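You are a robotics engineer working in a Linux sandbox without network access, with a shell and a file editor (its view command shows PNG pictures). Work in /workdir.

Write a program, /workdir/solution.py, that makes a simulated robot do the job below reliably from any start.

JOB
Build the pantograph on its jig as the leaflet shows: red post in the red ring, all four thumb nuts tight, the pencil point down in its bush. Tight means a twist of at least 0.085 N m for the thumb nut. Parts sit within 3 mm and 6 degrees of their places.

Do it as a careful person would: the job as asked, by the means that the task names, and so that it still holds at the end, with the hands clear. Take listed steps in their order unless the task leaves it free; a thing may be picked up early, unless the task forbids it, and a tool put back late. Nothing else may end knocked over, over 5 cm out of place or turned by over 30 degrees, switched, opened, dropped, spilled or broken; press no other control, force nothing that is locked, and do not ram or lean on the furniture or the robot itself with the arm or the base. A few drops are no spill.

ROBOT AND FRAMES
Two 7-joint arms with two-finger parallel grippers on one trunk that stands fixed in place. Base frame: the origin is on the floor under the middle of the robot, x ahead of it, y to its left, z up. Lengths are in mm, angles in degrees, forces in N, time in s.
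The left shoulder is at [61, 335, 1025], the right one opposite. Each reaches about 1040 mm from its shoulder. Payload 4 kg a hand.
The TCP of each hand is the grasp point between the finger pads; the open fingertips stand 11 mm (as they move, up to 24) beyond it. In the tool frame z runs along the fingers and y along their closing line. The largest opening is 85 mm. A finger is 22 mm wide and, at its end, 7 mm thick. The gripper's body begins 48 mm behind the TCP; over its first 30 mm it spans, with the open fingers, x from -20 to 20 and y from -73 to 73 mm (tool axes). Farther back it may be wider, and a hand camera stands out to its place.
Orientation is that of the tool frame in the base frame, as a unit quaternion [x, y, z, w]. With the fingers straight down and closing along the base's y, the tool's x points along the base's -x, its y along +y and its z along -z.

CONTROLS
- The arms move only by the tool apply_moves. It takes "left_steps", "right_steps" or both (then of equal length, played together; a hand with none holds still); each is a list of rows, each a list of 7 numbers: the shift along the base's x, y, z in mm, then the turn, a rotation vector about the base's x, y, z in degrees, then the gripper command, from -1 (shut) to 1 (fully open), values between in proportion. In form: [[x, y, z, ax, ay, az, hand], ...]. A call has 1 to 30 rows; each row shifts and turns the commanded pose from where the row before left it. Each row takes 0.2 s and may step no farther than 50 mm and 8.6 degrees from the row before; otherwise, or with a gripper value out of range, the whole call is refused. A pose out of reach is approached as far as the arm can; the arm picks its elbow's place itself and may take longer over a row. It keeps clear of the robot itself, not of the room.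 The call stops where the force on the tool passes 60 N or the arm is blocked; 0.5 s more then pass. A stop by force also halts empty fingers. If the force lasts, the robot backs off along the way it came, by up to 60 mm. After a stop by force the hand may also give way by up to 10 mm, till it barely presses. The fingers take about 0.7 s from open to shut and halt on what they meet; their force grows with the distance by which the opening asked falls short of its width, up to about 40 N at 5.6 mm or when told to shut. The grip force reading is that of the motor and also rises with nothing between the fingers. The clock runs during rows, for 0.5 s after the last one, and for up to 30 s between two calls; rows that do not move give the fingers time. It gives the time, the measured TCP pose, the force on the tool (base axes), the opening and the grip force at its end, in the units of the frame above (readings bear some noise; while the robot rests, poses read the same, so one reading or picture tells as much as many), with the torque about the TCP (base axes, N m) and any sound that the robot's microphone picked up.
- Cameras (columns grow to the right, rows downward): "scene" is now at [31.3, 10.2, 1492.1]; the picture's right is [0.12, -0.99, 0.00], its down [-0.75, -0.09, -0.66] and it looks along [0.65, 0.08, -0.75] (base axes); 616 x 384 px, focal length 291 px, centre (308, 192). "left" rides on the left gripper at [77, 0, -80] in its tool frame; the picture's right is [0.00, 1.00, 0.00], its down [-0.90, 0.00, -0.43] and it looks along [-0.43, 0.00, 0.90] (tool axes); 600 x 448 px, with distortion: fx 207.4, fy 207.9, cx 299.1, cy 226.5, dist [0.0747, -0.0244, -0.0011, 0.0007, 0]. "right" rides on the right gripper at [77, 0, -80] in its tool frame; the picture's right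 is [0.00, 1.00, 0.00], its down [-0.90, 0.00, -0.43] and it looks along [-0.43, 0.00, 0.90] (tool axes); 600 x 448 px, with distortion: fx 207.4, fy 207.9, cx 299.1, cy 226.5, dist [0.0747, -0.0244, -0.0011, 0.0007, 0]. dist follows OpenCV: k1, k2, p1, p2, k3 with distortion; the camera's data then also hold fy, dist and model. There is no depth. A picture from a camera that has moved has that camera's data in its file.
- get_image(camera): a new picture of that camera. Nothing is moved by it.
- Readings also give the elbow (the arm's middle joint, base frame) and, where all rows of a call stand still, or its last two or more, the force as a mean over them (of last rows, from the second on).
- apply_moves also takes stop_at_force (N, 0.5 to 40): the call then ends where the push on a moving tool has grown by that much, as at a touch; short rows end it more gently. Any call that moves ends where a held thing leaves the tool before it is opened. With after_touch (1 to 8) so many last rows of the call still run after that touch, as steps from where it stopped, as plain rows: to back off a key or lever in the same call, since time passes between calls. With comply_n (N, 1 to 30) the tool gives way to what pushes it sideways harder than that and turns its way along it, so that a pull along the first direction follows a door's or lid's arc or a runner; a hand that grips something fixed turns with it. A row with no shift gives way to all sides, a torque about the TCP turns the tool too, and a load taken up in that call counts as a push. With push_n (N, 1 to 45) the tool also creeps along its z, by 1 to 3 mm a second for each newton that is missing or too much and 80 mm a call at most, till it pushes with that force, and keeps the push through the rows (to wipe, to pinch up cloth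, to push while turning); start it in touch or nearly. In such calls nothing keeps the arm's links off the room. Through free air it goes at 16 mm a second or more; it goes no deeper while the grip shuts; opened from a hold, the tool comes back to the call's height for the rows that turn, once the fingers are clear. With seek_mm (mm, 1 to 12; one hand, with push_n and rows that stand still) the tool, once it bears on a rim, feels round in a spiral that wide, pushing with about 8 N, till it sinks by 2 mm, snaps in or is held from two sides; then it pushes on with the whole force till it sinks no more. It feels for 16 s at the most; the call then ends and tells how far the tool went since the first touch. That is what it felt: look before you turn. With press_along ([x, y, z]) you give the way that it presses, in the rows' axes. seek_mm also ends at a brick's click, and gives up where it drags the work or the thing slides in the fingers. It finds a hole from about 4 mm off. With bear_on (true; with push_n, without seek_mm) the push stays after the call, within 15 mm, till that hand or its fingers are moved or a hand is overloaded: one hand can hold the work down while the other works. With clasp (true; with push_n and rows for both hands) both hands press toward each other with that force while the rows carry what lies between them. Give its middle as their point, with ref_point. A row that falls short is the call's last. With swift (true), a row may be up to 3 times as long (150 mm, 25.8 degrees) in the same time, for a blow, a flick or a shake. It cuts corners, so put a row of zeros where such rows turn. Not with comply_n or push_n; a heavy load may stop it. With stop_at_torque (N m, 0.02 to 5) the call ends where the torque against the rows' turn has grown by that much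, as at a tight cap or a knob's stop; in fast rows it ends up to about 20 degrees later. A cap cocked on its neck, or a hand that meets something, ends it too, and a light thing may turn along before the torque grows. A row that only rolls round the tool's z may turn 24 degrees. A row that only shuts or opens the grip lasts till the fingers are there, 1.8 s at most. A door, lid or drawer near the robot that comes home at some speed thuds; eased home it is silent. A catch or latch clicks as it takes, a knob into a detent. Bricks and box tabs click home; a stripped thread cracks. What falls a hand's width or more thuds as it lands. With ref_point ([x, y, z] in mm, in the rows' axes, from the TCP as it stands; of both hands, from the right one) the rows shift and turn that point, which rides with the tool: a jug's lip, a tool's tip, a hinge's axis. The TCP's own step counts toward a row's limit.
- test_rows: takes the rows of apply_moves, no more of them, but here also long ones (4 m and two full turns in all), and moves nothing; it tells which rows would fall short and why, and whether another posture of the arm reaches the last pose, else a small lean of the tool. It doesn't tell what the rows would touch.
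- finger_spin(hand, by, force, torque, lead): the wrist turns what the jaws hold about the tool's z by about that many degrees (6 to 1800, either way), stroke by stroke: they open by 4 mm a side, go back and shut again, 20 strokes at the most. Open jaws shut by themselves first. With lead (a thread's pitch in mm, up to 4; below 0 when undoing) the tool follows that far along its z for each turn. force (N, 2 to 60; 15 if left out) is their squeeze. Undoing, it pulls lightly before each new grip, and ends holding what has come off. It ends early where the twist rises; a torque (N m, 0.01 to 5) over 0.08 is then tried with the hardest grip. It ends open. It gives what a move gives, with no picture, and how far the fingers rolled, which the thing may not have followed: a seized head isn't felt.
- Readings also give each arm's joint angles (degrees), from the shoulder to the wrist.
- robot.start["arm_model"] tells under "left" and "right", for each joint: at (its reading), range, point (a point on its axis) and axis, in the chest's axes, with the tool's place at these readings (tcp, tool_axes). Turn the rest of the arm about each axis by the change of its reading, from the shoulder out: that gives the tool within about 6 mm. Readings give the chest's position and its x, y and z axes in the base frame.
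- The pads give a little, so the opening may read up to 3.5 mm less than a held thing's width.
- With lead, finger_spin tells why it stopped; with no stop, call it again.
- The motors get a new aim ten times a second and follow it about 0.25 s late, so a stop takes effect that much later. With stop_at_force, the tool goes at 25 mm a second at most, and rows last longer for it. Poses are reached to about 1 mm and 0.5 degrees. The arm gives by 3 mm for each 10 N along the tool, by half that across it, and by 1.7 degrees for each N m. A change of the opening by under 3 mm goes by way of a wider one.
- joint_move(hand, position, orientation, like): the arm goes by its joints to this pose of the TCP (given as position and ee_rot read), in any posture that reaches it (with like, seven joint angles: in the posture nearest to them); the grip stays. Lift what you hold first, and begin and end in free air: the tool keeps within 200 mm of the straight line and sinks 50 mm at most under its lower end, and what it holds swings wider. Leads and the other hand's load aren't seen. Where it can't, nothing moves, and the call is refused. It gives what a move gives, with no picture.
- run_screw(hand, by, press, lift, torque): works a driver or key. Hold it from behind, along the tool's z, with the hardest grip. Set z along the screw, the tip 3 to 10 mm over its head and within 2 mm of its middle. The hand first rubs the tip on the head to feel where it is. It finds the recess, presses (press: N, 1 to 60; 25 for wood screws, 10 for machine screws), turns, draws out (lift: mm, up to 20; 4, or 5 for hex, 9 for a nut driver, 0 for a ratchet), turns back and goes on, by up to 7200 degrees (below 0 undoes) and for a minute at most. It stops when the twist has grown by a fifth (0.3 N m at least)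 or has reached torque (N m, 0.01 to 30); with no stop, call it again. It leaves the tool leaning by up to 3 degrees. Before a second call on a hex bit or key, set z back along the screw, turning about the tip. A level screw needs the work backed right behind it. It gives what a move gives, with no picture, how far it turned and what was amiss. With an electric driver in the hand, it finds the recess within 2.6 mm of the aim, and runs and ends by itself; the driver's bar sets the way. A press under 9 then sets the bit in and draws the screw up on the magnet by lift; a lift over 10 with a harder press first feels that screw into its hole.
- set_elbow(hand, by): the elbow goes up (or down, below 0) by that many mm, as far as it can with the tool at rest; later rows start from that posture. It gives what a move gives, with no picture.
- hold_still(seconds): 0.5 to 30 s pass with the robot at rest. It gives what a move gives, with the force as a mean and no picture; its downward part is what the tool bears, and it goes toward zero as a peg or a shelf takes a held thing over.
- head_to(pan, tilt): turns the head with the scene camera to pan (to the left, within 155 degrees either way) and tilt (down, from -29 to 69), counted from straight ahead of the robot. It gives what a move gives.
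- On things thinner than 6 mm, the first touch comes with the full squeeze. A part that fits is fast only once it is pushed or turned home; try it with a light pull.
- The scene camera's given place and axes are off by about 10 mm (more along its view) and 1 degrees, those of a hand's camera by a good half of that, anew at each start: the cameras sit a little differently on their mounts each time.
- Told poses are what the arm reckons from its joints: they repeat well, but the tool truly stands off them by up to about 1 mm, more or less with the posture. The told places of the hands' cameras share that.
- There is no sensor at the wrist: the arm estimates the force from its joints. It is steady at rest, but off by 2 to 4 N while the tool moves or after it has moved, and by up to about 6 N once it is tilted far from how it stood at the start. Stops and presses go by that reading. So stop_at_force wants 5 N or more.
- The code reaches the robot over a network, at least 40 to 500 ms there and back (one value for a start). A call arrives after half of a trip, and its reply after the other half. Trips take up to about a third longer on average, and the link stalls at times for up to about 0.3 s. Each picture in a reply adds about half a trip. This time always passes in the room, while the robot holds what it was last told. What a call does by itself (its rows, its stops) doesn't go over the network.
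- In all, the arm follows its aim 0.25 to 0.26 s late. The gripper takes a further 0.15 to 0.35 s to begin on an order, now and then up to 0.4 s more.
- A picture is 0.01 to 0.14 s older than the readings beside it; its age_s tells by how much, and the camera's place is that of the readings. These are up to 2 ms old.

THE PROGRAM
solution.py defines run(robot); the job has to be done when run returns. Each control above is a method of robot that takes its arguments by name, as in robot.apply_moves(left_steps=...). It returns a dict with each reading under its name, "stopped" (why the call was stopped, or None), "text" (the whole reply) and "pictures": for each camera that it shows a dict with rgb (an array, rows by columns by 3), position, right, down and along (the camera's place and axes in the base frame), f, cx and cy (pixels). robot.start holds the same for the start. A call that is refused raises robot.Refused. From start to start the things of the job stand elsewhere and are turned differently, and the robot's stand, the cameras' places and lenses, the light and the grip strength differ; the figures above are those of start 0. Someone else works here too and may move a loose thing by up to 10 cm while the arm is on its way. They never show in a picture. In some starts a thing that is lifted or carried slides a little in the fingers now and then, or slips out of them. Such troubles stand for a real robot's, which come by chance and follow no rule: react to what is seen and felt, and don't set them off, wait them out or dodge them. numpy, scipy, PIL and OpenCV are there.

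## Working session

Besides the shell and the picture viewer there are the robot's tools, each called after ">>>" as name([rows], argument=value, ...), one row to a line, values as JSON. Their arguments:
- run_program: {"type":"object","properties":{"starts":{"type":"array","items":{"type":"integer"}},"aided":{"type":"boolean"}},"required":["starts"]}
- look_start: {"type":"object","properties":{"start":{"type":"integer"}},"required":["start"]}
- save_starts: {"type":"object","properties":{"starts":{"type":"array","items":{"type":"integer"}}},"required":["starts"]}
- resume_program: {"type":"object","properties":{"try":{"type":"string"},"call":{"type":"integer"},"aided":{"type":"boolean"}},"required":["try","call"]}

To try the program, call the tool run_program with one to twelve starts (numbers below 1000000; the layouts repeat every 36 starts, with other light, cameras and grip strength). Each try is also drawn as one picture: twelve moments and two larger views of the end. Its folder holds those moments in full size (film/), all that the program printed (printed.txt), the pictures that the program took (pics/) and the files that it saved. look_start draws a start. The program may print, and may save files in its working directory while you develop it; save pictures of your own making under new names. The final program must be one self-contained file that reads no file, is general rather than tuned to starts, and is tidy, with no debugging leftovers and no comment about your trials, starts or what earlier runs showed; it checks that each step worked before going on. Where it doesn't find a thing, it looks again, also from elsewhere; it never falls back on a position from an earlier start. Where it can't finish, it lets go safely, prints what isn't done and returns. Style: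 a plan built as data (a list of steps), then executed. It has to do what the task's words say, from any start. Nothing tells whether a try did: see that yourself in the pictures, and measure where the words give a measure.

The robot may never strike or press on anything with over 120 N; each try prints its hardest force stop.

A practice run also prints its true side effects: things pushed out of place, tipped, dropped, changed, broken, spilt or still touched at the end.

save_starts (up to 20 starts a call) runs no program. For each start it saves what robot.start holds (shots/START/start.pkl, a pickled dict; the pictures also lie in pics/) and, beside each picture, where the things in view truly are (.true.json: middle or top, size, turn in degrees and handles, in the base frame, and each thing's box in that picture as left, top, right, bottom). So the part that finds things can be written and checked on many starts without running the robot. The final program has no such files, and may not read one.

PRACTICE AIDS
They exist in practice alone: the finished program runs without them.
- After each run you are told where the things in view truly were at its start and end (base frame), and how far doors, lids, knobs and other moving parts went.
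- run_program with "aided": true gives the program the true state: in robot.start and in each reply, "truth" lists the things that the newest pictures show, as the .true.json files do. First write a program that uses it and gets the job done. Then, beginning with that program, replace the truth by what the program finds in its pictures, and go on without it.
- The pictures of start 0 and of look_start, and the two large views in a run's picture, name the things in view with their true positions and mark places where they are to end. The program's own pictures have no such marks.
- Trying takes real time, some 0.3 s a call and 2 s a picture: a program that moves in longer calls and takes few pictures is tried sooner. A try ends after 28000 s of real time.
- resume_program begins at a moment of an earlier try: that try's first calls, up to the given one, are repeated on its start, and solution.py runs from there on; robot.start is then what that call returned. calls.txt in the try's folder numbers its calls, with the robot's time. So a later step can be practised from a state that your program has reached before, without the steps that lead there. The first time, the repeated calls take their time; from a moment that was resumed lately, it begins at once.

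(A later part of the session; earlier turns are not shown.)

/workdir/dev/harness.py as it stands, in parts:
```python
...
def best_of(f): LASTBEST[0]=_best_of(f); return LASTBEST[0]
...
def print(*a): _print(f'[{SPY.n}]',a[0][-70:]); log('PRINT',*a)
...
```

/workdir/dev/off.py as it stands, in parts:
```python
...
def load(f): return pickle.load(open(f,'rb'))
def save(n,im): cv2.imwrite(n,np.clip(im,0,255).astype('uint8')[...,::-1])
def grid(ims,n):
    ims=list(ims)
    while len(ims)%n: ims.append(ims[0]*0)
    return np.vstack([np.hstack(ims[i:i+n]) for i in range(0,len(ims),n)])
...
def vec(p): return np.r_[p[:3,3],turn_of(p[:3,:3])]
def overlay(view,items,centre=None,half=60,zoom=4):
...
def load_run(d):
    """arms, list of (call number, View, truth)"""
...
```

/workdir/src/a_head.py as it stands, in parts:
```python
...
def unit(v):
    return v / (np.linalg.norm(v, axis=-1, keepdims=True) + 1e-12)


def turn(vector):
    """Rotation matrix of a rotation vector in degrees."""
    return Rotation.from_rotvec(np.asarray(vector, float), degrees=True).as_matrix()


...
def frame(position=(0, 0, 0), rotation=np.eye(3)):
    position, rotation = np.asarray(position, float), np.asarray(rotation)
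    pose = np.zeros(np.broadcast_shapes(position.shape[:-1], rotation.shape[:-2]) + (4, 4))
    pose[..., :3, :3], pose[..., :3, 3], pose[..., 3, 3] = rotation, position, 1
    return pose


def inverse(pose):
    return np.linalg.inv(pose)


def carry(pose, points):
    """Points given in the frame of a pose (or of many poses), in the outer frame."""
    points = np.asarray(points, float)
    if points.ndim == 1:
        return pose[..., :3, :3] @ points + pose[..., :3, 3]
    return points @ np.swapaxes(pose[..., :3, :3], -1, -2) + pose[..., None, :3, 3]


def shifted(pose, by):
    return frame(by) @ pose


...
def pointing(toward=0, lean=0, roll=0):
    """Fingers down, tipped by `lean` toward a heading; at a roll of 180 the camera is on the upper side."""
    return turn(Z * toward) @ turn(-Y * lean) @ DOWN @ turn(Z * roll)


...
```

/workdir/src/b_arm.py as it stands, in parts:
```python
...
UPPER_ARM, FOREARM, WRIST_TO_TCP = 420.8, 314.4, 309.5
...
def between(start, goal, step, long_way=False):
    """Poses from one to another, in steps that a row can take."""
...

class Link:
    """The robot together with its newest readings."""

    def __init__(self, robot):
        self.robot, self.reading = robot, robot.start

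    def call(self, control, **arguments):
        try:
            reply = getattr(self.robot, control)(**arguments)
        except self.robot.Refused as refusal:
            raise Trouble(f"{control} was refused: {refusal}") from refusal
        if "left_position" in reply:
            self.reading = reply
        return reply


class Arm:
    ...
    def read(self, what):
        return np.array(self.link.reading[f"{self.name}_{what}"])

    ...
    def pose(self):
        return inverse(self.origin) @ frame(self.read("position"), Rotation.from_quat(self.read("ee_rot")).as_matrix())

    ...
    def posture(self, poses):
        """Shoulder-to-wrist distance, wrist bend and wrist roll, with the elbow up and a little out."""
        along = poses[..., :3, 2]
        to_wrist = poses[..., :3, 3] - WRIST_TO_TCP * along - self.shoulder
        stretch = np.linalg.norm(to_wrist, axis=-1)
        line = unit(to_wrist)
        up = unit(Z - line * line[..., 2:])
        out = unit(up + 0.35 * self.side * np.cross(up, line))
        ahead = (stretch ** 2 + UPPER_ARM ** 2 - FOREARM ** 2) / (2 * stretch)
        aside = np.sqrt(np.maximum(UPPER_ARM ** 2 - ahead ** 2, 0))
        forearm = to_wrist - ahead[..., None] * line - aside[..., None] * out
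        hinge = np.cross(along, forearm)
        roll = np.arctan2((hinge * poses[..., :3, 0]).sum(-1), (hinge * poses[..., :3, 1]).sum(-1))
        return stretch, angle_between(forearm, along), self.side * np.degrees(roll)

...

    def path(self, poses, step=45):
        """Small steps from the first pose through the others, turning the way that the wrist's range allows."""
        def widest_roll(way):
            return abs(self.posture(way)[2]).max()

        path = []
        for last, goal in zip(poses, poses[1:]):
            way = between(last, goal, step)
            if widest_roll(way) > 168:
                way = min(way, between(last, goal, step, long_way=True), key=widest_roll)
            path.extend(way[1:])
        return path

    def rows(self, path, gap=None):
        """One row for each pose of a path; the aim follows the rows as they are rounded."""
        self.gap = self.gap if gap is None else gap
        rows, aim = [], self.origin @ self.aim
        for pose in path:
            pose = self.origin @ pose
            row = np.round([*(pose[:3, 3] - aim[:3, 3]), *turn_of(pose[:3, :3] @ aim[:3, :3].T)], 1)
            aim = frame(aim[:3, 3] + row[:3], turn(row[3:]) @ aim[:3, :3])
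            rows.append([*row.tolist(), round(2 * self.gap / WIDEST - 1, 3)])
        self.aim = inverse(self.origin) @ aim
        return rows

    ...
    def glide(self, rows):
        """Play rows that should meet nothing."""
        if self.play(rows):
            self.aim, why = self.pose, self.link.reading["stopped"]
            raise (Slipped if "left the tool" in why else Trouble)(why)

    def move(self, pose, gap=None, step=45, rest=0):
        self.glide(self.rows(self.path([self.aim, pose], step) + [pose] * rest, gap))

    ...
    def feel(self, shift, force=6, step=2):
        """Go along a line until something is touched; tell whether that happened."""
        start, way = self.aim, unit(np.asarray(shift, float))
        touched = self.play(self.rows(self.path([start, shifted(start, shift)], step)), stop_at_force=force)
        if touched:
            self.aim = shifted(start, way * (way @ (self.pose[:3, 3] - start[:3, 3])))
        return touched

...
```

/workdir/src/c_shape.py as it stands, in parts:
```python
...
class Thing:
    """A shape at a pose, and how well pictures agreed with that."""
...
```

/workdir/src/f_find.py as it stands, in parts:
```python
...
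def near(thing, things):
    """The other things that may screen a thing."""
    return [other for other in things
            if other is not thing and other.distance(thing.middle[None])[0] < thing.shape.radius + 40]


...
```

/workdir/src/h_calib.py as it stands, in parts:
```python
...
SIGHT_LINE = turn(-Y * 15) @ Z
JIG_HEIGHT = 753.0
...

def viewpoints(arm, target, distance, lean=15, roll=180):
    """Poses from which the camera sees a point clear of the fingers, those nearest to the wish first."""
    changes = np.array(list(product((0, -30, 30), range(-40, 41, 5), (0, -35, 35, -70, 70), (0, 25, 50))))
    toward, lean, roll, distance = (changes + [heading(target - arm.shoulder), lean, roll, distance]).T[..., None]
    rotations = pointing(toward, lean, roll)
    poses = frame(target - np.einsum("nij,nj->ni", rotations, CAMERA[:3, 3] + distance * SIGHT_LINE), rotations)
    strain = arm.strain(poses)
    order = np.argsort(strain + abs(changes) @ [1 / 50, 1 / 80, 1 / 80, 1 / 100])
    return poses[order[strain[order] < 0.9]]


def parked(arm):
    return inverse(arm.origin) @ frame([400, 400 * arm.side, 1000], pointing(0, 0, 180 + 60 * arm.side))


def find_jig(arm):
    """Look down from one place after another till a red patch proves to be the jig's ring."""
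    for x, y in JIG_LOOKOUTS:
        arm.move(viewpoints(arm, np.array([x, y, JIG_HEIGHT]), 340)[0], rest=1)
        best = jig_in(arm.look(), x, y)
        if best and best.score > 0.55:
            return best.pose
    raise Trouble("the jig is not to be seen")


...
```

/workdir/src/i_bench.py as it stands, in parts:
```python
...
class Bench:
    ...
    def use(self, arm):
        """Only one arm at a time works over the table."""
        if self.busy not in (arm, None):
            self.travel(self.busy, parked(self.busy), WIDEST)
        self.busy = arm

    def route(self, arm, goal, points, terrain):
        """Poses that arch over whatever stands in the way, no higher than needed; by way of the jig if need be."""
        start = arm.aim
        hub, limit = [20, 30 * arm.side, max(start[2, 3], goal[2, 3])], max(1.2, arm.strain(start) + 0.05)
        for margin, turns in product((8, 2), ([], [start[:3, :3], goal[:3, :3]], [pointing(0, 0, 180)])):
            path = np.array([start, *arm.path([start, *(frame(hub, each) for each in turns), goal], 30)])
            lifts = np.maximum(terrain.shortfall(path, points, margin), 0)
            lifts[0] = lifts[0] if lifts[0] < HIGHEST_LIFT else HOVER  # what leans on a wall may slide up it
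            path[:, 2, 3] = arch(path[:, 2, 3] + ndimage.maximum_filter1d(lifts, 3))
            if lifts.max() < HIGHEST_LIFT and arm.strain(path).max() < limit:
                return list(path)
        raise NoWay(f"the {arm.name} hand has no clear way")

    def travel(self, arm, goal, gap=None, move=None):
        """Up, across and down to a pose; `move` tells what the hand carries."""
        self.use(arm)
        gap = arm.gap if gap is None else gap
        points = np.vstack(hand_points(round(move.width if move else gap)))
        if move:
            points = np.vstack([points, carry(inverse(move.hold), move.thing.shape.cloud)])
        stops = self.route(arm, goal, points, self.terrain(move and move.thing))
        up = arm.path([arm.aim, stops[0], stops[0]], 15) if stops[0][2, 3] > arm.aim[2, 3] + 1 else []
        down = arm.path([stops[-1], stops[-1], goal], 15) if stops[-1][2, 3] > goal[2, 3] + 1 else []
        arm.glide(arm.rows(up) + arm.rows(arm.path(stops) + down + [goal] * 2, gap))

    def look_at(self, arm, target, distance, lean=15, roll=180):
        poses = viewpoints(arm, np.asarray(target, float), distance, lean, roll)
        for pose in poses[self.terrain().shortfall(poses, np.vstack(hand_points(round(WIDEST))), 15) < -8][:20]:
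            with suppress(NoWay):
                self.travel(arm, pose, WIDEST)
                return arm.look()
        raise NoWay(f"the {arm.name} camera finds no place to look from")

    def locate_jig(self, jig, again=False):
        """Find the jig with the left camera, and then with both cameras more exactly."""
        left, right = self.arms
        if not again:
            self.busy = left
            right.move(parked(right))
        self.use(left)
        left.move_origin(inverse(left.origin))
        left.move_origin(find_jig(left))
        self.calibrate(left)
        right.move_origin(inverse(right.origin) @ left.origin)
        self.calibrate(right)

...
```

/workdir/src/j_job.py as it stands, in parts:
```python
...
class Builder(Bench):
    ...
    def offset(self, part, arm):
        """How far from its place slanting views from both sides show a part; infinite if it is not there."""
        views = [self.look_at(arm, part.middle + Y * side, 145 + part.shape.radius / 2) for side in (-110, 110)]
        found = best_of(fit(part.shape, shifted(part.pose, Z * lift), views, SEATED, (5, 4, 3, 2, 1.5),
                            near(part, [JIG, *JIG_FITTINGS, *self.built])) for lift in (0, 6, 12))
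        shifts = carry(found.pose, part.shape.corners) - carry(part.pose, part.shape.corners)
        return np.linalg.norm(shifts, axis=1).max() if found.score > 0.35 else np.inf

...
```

```bash
cd /workdir; cut -c1-190 runs/018_start40/log.txt | sed 's/z \[.*\] \[\]//; s/z \[[^]]*\]//'
```

```text
LIGHT t562.4 tw -88.1 Tz 0.02 w 20.7 3.7  ["left joints allow a turn about the tool's z of: [340.0, -100.0]"]
  turn t565.4 tw -120.0 Tz 0.22 w 20.7 3.5  ["left joints allow a turn about the tool's z of: [310.0, -130.0]"]
  hold t566.7 tw -120.0 Tz 0.26 w 20.7 3.9 
  open t568.0 tw -120.0 Tz 0.19 w 28.3 0.0  ["left joints allow a turn about the tool's z of: [310.0, -130.0]"]
  hold t569.2 tw -120.0 Tz 0.19 w 28.3 0.1 
  back t570.7 tw -88.1 Tz 0.29 w 28.3 0.0  ["left joints allow a turn about the tool's z of: [340.0, -100.0]"]
STOP 0.1 t572.0 tw -88.2 Tz 0.26 w 20.7 34.8  ["left joints allow a turn about the tool's z of: [340.0, -100.0]"]
  turn t575.5 tw -104.8 Tz 0.44 w 20.7 34.6  ["left joints allow a turn about the tool's z of: [320.0, -120.0]", 'stopped in row 10 (left hand): the torque grew by the 
  hold t576.8 tw -104.8 Tz 0.4 w 20.7 34.6 
  open t578.1 tw -105.1 Tz 0.13 w 27.7 0.1  ["left joints allow a turn about the tool's z of: [320.0, -120.0]"]
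  hold t579.4 tw -105.1 Tz 0.1 w 27.7 0.2 
  back t580.6 tw -87.7 Tz 0.18 w 27.7 0.1  ["left joints allow a turn about the tool's z of: [340.0, -100.0]"]
STOP 0.15 t581.9 tw -87.7 Tz 0.12 w 20.7 35.0  ["left joints allow a turn about the tool's z of: [340.0, -100.0]"]
  turn t584.1 tw -96.2 Tz 0.31 w 20.4 34.9  ["left joints allow a turn about the tool's z of: [330.0, -110.0]", 'stopped in row 6 (left hand): the torque grew by the am
  hold t585.4 tw -96.2 Tz 0.3 w 20.4 35.0 
  open t586.7 tw -96.2 Tz 0.16 w 28.3 0.1  ["left joints allow a turn about the tool's z of: [330.0, -110.0]"]
  hold t588.0 tw -96.2 Tz 0.17 w 28.3 0.0 
  back t589.1 tw -88.3 Tz 0.2 w 28.3 0.0  ["left joints allow a turn about the tool's z of: [340.0, -100.0]"]
STOP 0.2 t590.6 tw -88.4 Tz 0.2 w 20.7 34.8  ["left joints allow a turn about the tool's z of: [340.0, -100.0]"]
  turn t593.0 tw -95.5 Tz 0.32 w 20.4 34.7  ["left joints allow a turn about the tool's z of: [330.0, -110.0]", 'stopped in row 5 (left hand): the torque grew by the am
  hold t594.3 tw -95.5 Tz 0.35 w 20.4 35.0 
  open t595.6 tw -95.5 Tz 0.25 w 28.3 0.1  ["left joints allow a turn about the tool's z of: [330.0, -110.0]"]
  hold t597.0 tw -95.5 Tz 0.24 w 28.3 0.0 
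  back t597.8 tw -88.2 Tz 0.16 w 28.3 0.0  ["left joints allow a turn about the tool's z of: [340.0, -100.0]"]
STOP 0.3 t599.3 tw -88.2 Tz 0.16 w 20.7 34.2  ["left joints allow a turn about the tool's z of: [340.0, -100.0]"]
  turn t601.5 tw -96.6 Tz 0.38 w 20.4 34.9  ["left joints allow a turn about the tool's z of: [330.0, -110.0]", 'stopped in row 6 (left hand): the torque grew by the am
  hold t602.9 tw -96.9 Tz 0.45 w 20.4 35.0 
  open t604.3 tw -97.2 Tz 0.28 w 28.3 0.0  ["left joints allow a turn about the tool's z of: [330.0, -110.0]"]
  hold t605.7 tw -97.2 Tz 0.27 w 28.3 0.0 
  back t606.9 tw -88.1 Tz 0.23 w 28.3 0.0  ["left joints allow a turn about the tool's z of: [340.0, -100.0]"]
FREE 0.1 t611.2 tw -119.8 Tz 0.2 w 28.3 0.1  ["left joints allow a turn about the tool's z of: [310.0, -130.0]"]
  open t612.2 tw -119.7 Tz 0.2 w 28.3 0.0  ["left joints allow a turn about the tool's z of: [310.0, -130.0]"]
  hold t613.5 tw -119.7 Tz 0.24 w 28.3 0.2 
  back t615.0 tw -88.4 Tz 0.15 w 28.3 0.0  ["left joints allow a turn about the tool's z of: [340.0, -100.0]"]
FREE 0.1 t617.9 tw -101.4 Tz 0.21 w 28.3 0.2  ["left joints allow a turn about the tool's z of: [320.0, -110.0]", 'stopped in row 8 (left hand): the torque grew by the 
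  open t618.9 tw -101.4 Tz 0.2 w 28.3 0.0  ["left joints allow a turn about the tool's z of: [320.0, -110.0]"]
  hold t620.2 tw -101.4 Tz 0.19 w 28.3 0.0 
  back t621.3 tw -88.1 Tz 0.17 w 28.3 0.1  ["left joints allow a turn about the tool's z of: [340.0, -100.0]"]
FREE 0.15 t625.8 tw -120.3 Tz 0.15 w 28.3 0.0  ["left joints allow a turn about the tool's z of: [310.0, -130.0]"]
  open t626.7 tw -120.3 Tz 0.19 w 28.3 0.2  ["left joints allow a turn about the tool's z of: [310.0, -130.0]"]
  hold t627.9 tw -120.3 Tz 0.17 w 28.3 0.1 
  back t629.8 tw -87.7 Tz 0.22 w 28.3 0.0  ["left joints allow a turn about the tool's z of: [340.0, -100.0]"]
FREE 0.15 t634.1 tw -120.1 Tz 0.18 w 28.3 0.0  ["left joints allow a turn about the tool's z of: [310.0, -130.0]"]
  open t635.0 tw -120.0 Tz 0.18 w 28.3 0.1  ["left joints allow a turn about the tool's z of: [310.0, -130.0]"]
  hold t636.3 tw -120.0 Tz 0.13 w 28.3 0.0 
  back t637.8 tw -87.7 Tz 0.17 w 28.3 0.1  ["left joints allow a turn about the tool's z of: [340.0, -100.0]"]
STEPS t639.1 tw -87.9 Tz 0.17 w 20.7 34.5  ["left joints allow a turn about the tool's z of: [340.0, -100.0]"]
  3 t640.0 tw -90.8 Tz 0.3 w 20.7 34.7  ["left joints allow a turn about the tool's z of: [340.0, -100.0]"]
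  3 t640.9 tw -93.5 Tz 0.42 w 20.4 34.7  ["left joints allow a turn about the tool's z of: [330.0, -110.0]"]
  3 t641.8 tw -96.8 Tz 0.39 w 20.4 35.2  ["left joints allow a turn about the tool's z of: [330.0, -110.0]"]
  3 t642.6 tw -99.5 Tz 0.43 w 20.4 34.5  ["left joints allow a turn about the tool's z of: [330.0, -110.0]"]
  3 t643.6 tw -102.5 Tz 0.52 w 20.4 34.7  ["left joints allow a turn about the tool's z of: [320.0, -120.0]"]
  3 t644.5 tw -105.4 Tz 0.55 w 20.7 34.6  ["left joints allow a turn about the tool's z of: [320.0, -120.0]"]
  3 t645.4 tw -108.5 Tz 0.55 w 20.7 34.7  ["left joints allow a turn about the tool's z of: [320.0, -120.0]"]
  3 t646.4 tw -111.3 Tz 0.55 w 20.7 34.3  ["left joints allow a turn about the tool's z of: [310.0, -120.0]"]
  3 t647.3 tw -114.5 Tz 0.42 w 20.7 35.2  ["left joints allow a turn about the tool's z of: [310.0, -130.0]"]
  3 t648.2 tw -117.5 Tz 0.44 w 20.7 35.1  ["left joints allow a turn about the tool's z of: [310.0, -130.0]"]
  hold t649.5 tw -117.5 Tz 0.41 w 20.7 34.8 
  hold t650.8 tw -117.6 Tz 0.38 w 20.7 34.9 
  hold t654.5 tw -117.6 Tz 0.41 w 20.7 34.0 
  open t655.8 tw -118.2 Tz 0.28 w 27.7 0.0  ["left joints allow a turn about the tool's z of: [310.0, -130.0]"]
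  hold t657.1 tw -118.2 Tz 0.26 w 27.7 0.1 
  back t658.6 tw -87.7 Tz 0.11 w 27.7 0.1  ["left joints allow a turn about the tool's z of: [340.0, -100.0]"]
FAST t660.1 tw -87.7 Tz 0.12 w 20.7 34.7  ["left joints allow a turn about the tool's z of: [340.0, -100.0]"]
  turn t662.3 tw -119.6 Tz 0.35 w 20.7 34.9  ["left joints allow a turn about the tool's z of: [310.0, -130.0]"]
  hold t663.6 tw -119.6 Tz 0.35 w 20.7 35.2 
  open t664.9 tw -119.8 Tz 0.25 w 27.7 0.1  ["left joints allow a turn about the tool's z of: [310.0, -130.0]"]
  hold t666.2 tw -119.8 Tz 0.26 w 27.7 0.1 
  back t667.8 tw -87.9 Tz 0.29 w 27.7 0.1  ["left joints allow a turn about the tool's z of: [340.0, -100.0]"]
SLOW t669.0 tw -88.1 Tz 0.31 w 20.7 34.8  ["left joints allow a turn about the tool's z of: [340.0, -100.0]"]
  turn t673.7 tw -95.6 Tz 0.46 w 20.4 34.0  ["left joints allow a turn about the tool's z of: [330.0, -110.0]"]
  hold t675.0 tw -95.6 Tz 0.44 w 20.4 34.6 
  open t676.5 tw -96.2 Tz 0.27 w 28.3 0.0  ["left joints allow a turn about the tool's z of: [330.0, -110.0]"]
  hold t677.8 tw -96.2 Tz 0.28 w 28.3 0.0 
  back t678.9 tw -88.2 Tz 0.17 w 28.3 0.0  ["left joints allow a turn about the tool's z of: [340.0, -100.0]"]
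SHORT t680.2 tw -87.7 Tz 0.17 w 20.7 35.0  ["left joints allow a turn about the tool's z of: [340.0, -100.0]"]
  turn t681.1 tw -88.7 Tz 0.18 w 20.7 34.8  ["left joints allow a turn about the tool's z of: [340.0, -100.0]"]
  turn t682.0 tw -89.8 Tz 0.24 w 20.7 35.5  ["left joints allow a turn about the tool's z of: [340.0, -100.0]"]
  turn t682.8 tw -90.2 Tz 0.2 w 20.7 34.6  ["left joints allow a turn about the tool's z of: [340.0, -100.0]"]
  hold t684.1 tw -90.2 Tz 0.19 w 20.7 35.1 
  open t685.9 tw -90.6 Tz 0.17 w 27.7 0.0  ["left joints allow a turn about the tool's z of: [340.0, -100.0]"]
  hold t687.1 tw -90.6 Tz 0.17 w 27.7 0.1 
  back t688.2 tw -87.7 Tz 0.27 w 27.7 0.1  ["left joints allow a turn about the tool's z of: [340.0, -100.0]"]
SPIN 0.13 t699.7 tw -98.5 Tz 0.21 w 31.6 0.1  ['fingers rolled: 3.0', 'strokes: 2', 'stopped: the twist at the wrist rose to the torque asked for']
SPIN 0.2 t712.2 tw -108.1 Tz 0.32 w 31.9 0.0  ['fingers rolled: 2.0', 'strokes: 2', 'stopped: the twist at the wrist rose to the torque asked for']
SPIN 0.3 t726.8 tw -161.7 Tz 0.25 w 31.6 0.1  ['fingers rolled: 36.0', 'strokes: 2', 'stopped: the twist at the wrist rose to the torque asked for']
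UP t729.1 tw -161.7 Tz 0.08 w 28.3 0.0  ["left joints allow a turn about the tool's z of: [260.0, -170.0]"]
[243.0, 92.0, 1318.8] [53.8, 44.9, 45.3, 83.4, -33.4, 65.2, -21.4] [529.5, 70.8, 877.1] [0.987, 0.159, 0.004, 0.0]
ELBOW 300 t730.9 tw -161.6 Tz 0.04 w 28.3 0.1  ['left hand out of reach, approached as far as the arm can: row 1']
[267.1, 150.0, 1344.0] [42.2, 40.3, 23.1, 82.9, -16.9, 59.8, -33.9] [529.5, 71.2, 876.7] [0.987, 0.16, 0.004, 0.0]
ELBOW 300 t732.4 tw -161.6 Tz 0.11 w 28.3 0.1  ['left hand out of reach, approached as far as the arm can: row 1']
[282.8, 183.1, 1350.0] [34.5, 39.3, 9.7, 82.5, -6.9, 58.4, -41.7] [529.5, 71.2, 876.8] [0.987, 0.16, 0.004, 0.0]
ELBOW -40 t734.6 tw -161.7 Tz 0.21 w 28.3 0.0 
[239.0, 80.0, 1312.1] [55.7, 46.3, 49.3, 83.6, -36.5, 66.6, -19.1] [529.1, 71.0, 876.6] [0.987, 0.159, 0.003, 0.0]
ELBOW 300 t736.7 tw -161.6 Tz 0.05 w 28.3 0.0  ['left hand out of reach, approached as far as the arm can: row 1']
[275.9, 168.9, 1348.0] [37.9, 39.6, 15.6, 82.8, -11.3, 58.8, -38.3] [529.3, 71.4, 876.6] [0.987, 0.16, 0.004, 0.0]
UP t737.8 tw -161.6 Tz 0.04 w 28.3 0.0  ["left joints allow a turn about the tool's z of: [260.0, -170.0]"]
[270.0, 172.1, 1353.9] [38.2, 38.3, 15.9, 81.4, -10.9, 61.4, -38.7] [529.0, 70.5, 894.8] [0.987, 0.16, 0.004, 0.0]
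```

```bash
cd /workdir; grep -h "OFFSET PENCIL" runs/017_start*/log.txt runs/016_start0/log.txt | cut -c1-120; cat dev/u2.py
```

```text
OFFSET PENCIL inf fit 0.21 [ 1.49  0.17 14.94  0.34 -3.17 -0.08]
OFFSET PENCIL 1.86 fit 0.72 [ 0.43  0.19 -0.04  1.37 -0.25 -0.21]
OFFSET PENCIL inf fit 0.16 [ 0.75 -0.02 -1.37 -0.28 -0.9  -0.01]
OFFSET PENCIL 9.98 fit 0.56 [ 0.97  0.11  9.89 -0.33 -0.91 -0.15]
OFFSET PENCIL 1.34 fit 0.55 [ 1.12  0.25 -0.69  0.34 -0.73 -0.15]
OFFSET PENCIL inf fit 0.24 [ 0.39  0.41  8.89  0.68 -0.73 -0.04]
OFFSET PENCIL 1.68 fit 0.6 [ 0.71  0.69  0.52  1.52 -0.39  0.23]
OFFSET PENCIL inf fit 0.23 [ 1.44 -0.08  7.88 -0.1  -2.31 -0.01]
OFFSET PENCIL 8.86 fit 0.71 [ 1.12  0.55  8.63 -0.66 -1.25 -0.24]
OFFSET PENCIL 9.2 fit 0.72 [ 0.93  0.34  8.84 -1.23 -1.09 -0.18]
OFFSET PENCIL 7.19 fit 0.76 [ 1.04 -0.34  7.03 -0.17 -1.47  0.09]
OFFSET PENCIL 9.45 fit 0.62 [ 1.75  0.88  9.2  -0.47 -1.7  -0.27]
OFFSET PENCIL 7.29 fit 0.74 [ 1.03 -0.44  7.14 -0.46 -1.39  0.07]
OFFSET PENCIL 9.03 fit 0.65 [ 1.48  0.73  8.68 -0.88 -1.55 -0.22]
OFFSET PENCIL 7.18 fit 0.69 [ 1.24 -0.28  7.02 -0.14 -1.57  0.08]
OFFSET PENCIL 9.39 fit 0.64 [ 1.56  0.77  9.13 -0.59 -1.59 -0.25]
OFFSET PENCIL inf fit 0.25 [ 1.32  0.1  12.8   0.16 -0.57 -0.1 ]
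OFFSET PENCIL 15.97 fit 0.63 [ 0.03 -0.09 15.63 -0.56 -1.87 -0.39]
OFFSET PENCIL 16.47 fit 0.62 [ 0.34 -0.09 16.14 -0.67 -2.03 -0.41]
OFFSET PENCIL 3.33 fit 0.78 [-0.89 -0.22  2.55 -0.57 -0.74  0.35]
OFFSET PENCIL 16.18 fit 0.64 [ 0.04  0.02 15.89 -0.52 -1.7  -0.44]
OFFSET PENCIL 3.51 fit 0.71 [-0.77 -0.07  2.4  -0.48 -1.11  0.28]
OFFSET PENCIL 16.59 fit 0.6 [ 0.38  0.04 16.27 -0.52 -2.04 -0.43]
OFFSET PENCIL 2.76 fit 0.77 [-0.79  0.25  1.41  0.44 -1.02  0.23]
OFFSET PENCIL inf fit 0.24 [ 0.6   0.76 13.32  1.5   0.14  0.06]
OFFSET PENCIL 1.07 fit 0.64 [ 0.11  1.03  0.27  1.14 -0.08  0.36]
OFFSET PENCIL 1.02 fit 0.56 [ 0.91  0.47  0.06  0.65 -0.9   0.03]
exec(open('dev/off.py').read())
ims=[]
for d,k in (('runs/016_start4',0),('runs/016_start0',0),('runs/016_start0',2)):
    A,V=load_run(d); r=load(d+'/rec.pkl')
    n,_,o=[x for x in r['notes'] if x[1]=='offset'][k]
    vs=[v for v in V if v.n<=n][-2:]
    S=globals()[o['shape']]
    part=Thing(S,o['pose'])
    found = best_of(fit(S, shifted(part.pose, Z * lift), vs, SEATED, (5, 4, 3, 2, 1.5), near(part, [JIG, *JIG_FITTINGS])) for lift in (0, 6, 12))
    print(found.score,found.count,vec(found.pose))
    for v in vs: ims+= [overlay(v,[],part.middle,50,3),overlay(v,[(S,found.pose)],part.middle,50,3)]
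save('m.png',grid(ims,4))
```

```bash
cd /workdir; cat > dev/v2.py <<'E'
exec(open('dev/off.py').read())
ims=[]
for d,k in (('runs/017_start53',-3),('runs/017_start52',-2),('runs/017_start44',-2)):
    A,V=load_run(d); r=load(d+'/rec.pkl')
    n,_,o=[x for x in r['notes'] if x[1]=='offset'][k]
    vs=[v for v in V if v.n<=n][-2:]
    S=globals()[o['shape']]
    part=Thing(S,o['pose']); built=[Thing(globals()[a],b) for a,b in o['built']]
    found = best_of(fit(S, shifted(part.pose, Z * lift), vs, SEATED, (5, 4, 3, 2, 1.5), near(part, [JIG, *JIG_FITTINGS,*built])) for lift in (0, 6, 12))
    print(found.score,found.count,vec(found.pose),[v.pose[:3,3] for v in vs])
    for v in vs: ims+= [overlay(v,[],part.middle,60,3),overlay(v,[(S,part.pose)],part.middle,60,3)]
save('m.png',grid(ims,4))
E
python3 dev/v2.py
```

```text
0.706667090514027 42.0 [  -0.77 -106.07    2.4    -0.48   -1.11    0.28] [array([  -1.36, -215.4 ,  216.94]), array([ 11.87,  -3.05, 216.8 ])]
0.6905602547918818 52.0 [   1.24 -106.28    7.02   -0.14   -1.57    0.08] [array([  -0.65, -213.33,  204.95]), array([ -2.07,   6.59, 205.24])]
0.5603615416888915 56.0 [   0.97 -105.89    9.89   -0.33   -0.91   -0.15] [array([   0.75, -213.57,  211.42]), array([  0.08,   6.29, 212.13])]
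```

View /workdir/m.png

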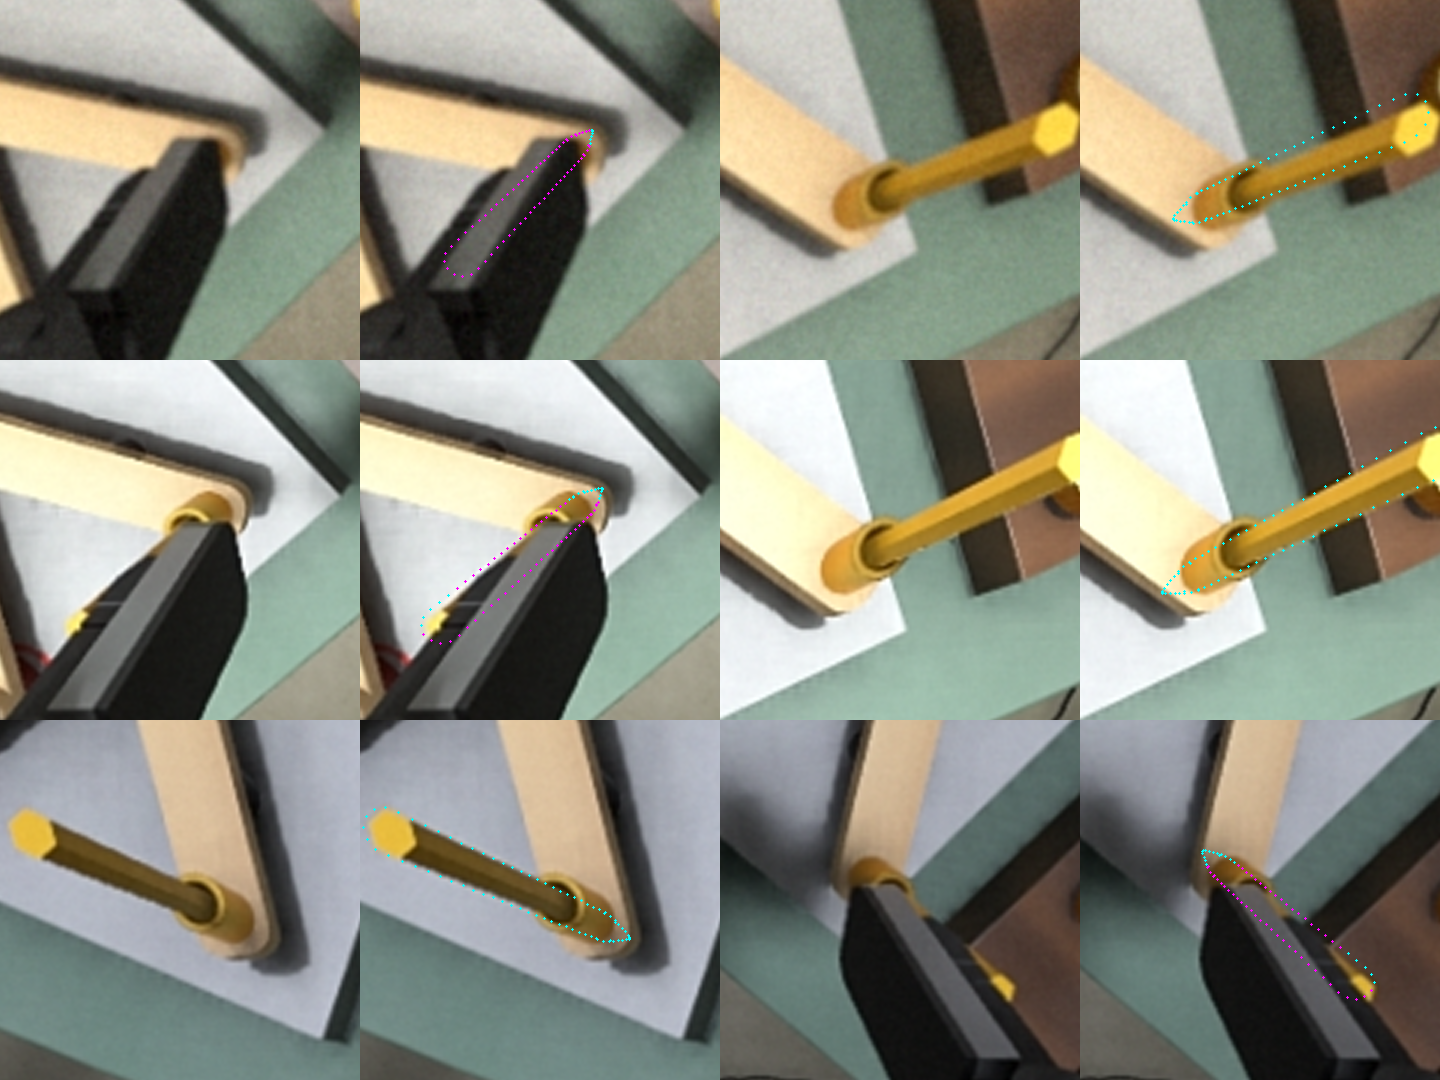

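```bash
cd /workdir; rm -rf src_old; cp -r src src_old; python3 - <<'E'
import re
def sub(f,a,b,n=1):
    s=open(f).read(); assert s.count(a)>=1,(f,a); assert n!=1 or s.count(a)==1,(f,a,s.count(a)); open(f,'w').write(s.replace(a,b))
f='src/b_arm.py'
sub(f,'''class Link:''','''def through(poses, step=45):
    """Small steps from the first pose through the others."""
    return [pose for last, goal in zip(poses, poses[1:]) for pose in between(last, goal, step)[1:]]


class Link:''')
sub(f,'''with the elbow up and a little out."""''','''with the elbow up."""''')
sub(f,'''        out = unit(up + 0.35 * self.side * np.cross(up, line))
''','')
sub(f,'''        aside = np.sqrt(np.maximum(UPPER_ARM ** 2 - ahead ** 2, 0))
        forearm = to_wrist - ahead[..., None] * line - aside[..., None] * out
''','''        above = np.sqrt(np.maximum(UPPER_ARM ** 2 - ahead ** 2, 0))
        forearm = to_wrist - ahead[..., None] * line - above[..., None] * up
''')
s=open(f).read()
i,j=s.index('    def path(self'),s.index('    def rows(self')
s=s[:i]+'''    def sweep(self, goals, step=45):
        """Small steps from the aim through some poses, turning each time the way that the wrist's range allows."""
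        path, roll = [self.aim], self.read("joint angles")[6]
        for goal in goals:
            way = between(path[-1], goal, step)
            rolls = np.r_[roll, self.posture(way)[2]]
            if abs(np.unwrap(rolls, period=360)[-1]) > 180:
                way = between(path[-1], goal, step, long_way=True)
            path, roll = [*path, *way[1:]], rolls[-1]
        return path

    def raise_elbow(self):
        """The elbow sinks aside as the arm works; bring it back over the line from shoulder to wrist."""
        for _ in range(4):
            across = unit(np.cross(Z, carry(self.pose, -WRIST_TO_TCP * Z) - self.shoulder))
            if abs(across @ (carry(inverse(self.origin), self.read("elbow")) - self.shoulder)) < 60:
                break
            self.link.call("set_elbow", hand=self.name, by=100)

'''+s[j:]
s=s.replace('self.path([self.aim, pose], step)','through([self.aim, pose], step)').replace('self.path([start, shifted(start, shift)], step)','through([start, shifted(start, shift)], step)')
open(f,'w').write(s)

f='src/i_bench.py'
sub(f,'''np.array([start, *arm.path([start, *(frame(hub, each) for each in turns), goal], 30)])''','''np.array(arm.sweep([*(frame(hub, each) for each in turns), goal], 30))''')
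sub(f,'arm.path(','through(',0)
sub(f,'''        self.use(arm)
        gap = arm.gap if gap''','''        self.use(arm)
        arm.raise_elbow()
        gap = arm.gap if gap''')
sub(f,'''    def look_at(self, arm, target, distance, lean=15, roll=180):
        poses = viewpoints(arm, np.asarray(target, float), distance, lean, roll)''','''    def look_at(self, arm, target, distance, lean=15, roll=180, slant=0):
        poses = viewpoints(arm, np.asarray(target, float), distance, lean, roll, slant)''')
sub(f,'''            right.move(parked(right))''','''            right.glide(right.rows(right.sweep([parked(right)])))''')
f='src/h_calib.py'
sub(f,'''def viewpoints(arm, target, distance, lean=15, roll=180):
    """Poses from which the camera sees a point clear of the fingers, those nearest to the wish first."""''','''def viewpoints(arm, target, distance, lean=15, roll=180, slant=0):
    """Poses from which the camera sees a point clear of the fingers, those nearest to the wish first.

    `slant` is how far to the side of the picture's middle the point is to be.
    """''')
sub(f,'''    rotations = pointing(toward, lean, roll)
    poses = frame(target - np.einsum("nij,nj->ni", rotations, CAMERA[:3, 3] + distance * SIGHT_LINE), rotations)''','''    rotations, sight = pointing(toward, lean, roll), CAMERA[:3, 3] + distance * (turn(X * slant) @ SIGHT_LINE)
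    poses = frame(target - np.einsum("nij,nj->ni", rotations, sight), rotations)''')
sub(f,'''        arm.move(viewpoints(arm, np.array([x, y, JIG_HEIGHT]), 340)[0], rest=1)''','''        lookout = viewpoints(arm, np.array([x, y, JIG_HEIGHT]), 340)[0]
        arm.glide(arm.rows(arm.sweep([lookout, lookout])))''')
f='src/j_job.py'
sub(f,'arm.path(','through(',0)
sub(f,'''        views = [self.look_at(arm, part.middle + Y * side, 145 + part.shape.radius / 2) for side in (-110, 110)]''','''        views = [self.look_at(arm, part.middle, 170 + part.shape.radius / 2, slant=slant) for slant in (-35, 35)]''')
sub(f,'''np.linalg.norm(shifts, axis=1).max() if found.score > 0.35 else np.inf''','''np.linalg.norm(shifts, axis=1).mean() if found.score > 0.42 else np.inf''')
E
grep -n "arm.path\|self.path" src/*.py dev/mock.py; cat dev/mock.py
```

```text
__name__='x'
exec(open('/workdir/dev/t17.py').read())
class Mock:
    class Refused(Exception): pass
    def __init__(s,st,o):
        s.start=st; s.r=dict(st); s.t=0; s.n=0; s.o=o; s.b=None; s.pics=0; s.loaded=False
        s.aim={h:frame(st[h+'_position'],Rotation.from_quat(st[h+'_ee_rot']).as_matrix()) for h in('left','right')}
        s.A=arms_of(st); s.worst=0
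    def reply(s,stopped=None):
        s.n+=1; s.t+=.8; s.r=dict(s.r,stopped=stopped,text=''); return s.r
    def apply_moves(s,**k):
        h='left' if 'left_steps' in k else 'right'; rows=k[h+'_steps']; assert 1<=len(rows)<=30; stopped=None
        for row in rows:
            P=s.aim[h]; roll=np.linalg.norm(row[:3])<.01 and np.linalg.norm(np.cross(unit(np.array(row[3:6])),P[:3,2]))<.02
            assert np.linalg.norm(row[:3])<=50 and np.linalg.norm(row[3:6])<=(24 if roll else 8.6),row
            Q=frame(P[:3,3]+row[:3],turn(row[3:6])@P[:3,:3]); s.t+=.2
            if 'stop_at_force' in k and row[6]==-1 and not s.b.held and Q[2,3]-tip_reach(0)<752.5: stopped='force'; break
            s.aim[h]=Q; st,be,ro=s.A[h].posture(Q); assert s.n<4 or abs(ro-s.A[h].posture(P)[2])<60,('roll jump',ro); s.worst=max(s.worst,s.A[h].strain(Q)*(s.n>3))
        P=s.aim[h]; gap=(rows[-1][6]+1)/2*85; w=max(gap,s.b.held if gap<1 else 20.8 if gap<20 else 0)
        s.r=dict(s.r); s.r.update({h+'_position':P[:3,3],h+'_ee_rot':Rotation.from_matrix(P[:3,:3]).as_quat(),h+'_gripper_width':w,h+'_joint angles':[0]*6+[s.A[h].posture(P)[2]],h+'_torque':[0,0,.25*(gap<1)]})
        return s.reply(stopped)
    def hold_still(s,seconds): s.t+=seconds; return s.reply()
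    def get_image(s,camera):
        C=s.aim[camera]@CAMERA; s.pics+=1; s.t+=.5
        return dict(pictures={camera:dict(s.start['pictures'][camera],position=C[:3,3],right=C[:3,0],down=C[:3,1],along=C[:3,2])})
def fit(model,pose,views,*a,**k): return Fit(pose,.9 - .01*pose[2,3]/100,100,np.eye(4))
def balance(*a): pass
class Votes:
    def __init__(s,*a): pass
_B=Builder
class Builder(_B):
    def __init__(s,r): super().__init__(r); r.b=s; s.held=0
    def screw(s,n): s.held=20.8; super().screw(n)
    def look_closer(s,thing,search,views):
        arm = s.arms[int(thing.middle[1] < 60)]
        [s.look_at(arm, thing.middle, 160, lean, roll) for lean, roll in ((20, 110), (35, 180), (20, 250))]
    def route(s,arm,goal,points,terrain):
        try: return super().route(arm,goal,points,terrain)
        except Trouble:
            print('   NOWAY',sys._getframe(2).f_code.co_name,vec(arm.aim)[:3],swing_twist(arm.aim[:3,:3]),np.array(arm.posture(arm.aim)),'->',goal[:3,3],swing_twist(goal[:3,:3]),np.array(arm.posture(goal)),[terrain.headroom(carry(p,points),2)[0] for p in (arm.aim,goal)]); raise
    def pick(s,m):
        if VERB: print('   ',NAMES[m.thing.shape],desc(m),round(s.link.robot.t))
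        s.held=m.width; super().pick(m)
VERB=len(sys.argv)==2
for s in map(int,sys.argv[1:]):
    t0=time.time(); A,loose,o=layout(s); M=Mock(load(f'shots/{s}/start.pkl'),o)
    def find_jig(arm): arm.move(viewpoints(arm,np.array([640,50,753.]),340)[0]); return o
    def find(se,votes,known): return [t for t in loose if TWINS.get(t.shape,t.shape) is se.shape and not any(np.linalg.norm(t.middle-b.middle)<7 for b in M.b.built)]
    print('start',s,end=' '); run(M); print(f'   sim {M.t:.0f}s calls {M.n} pics {M.pics} strain {M.worst:.2f} cpu {time.time()-t0:.0f}',flush=True)
```

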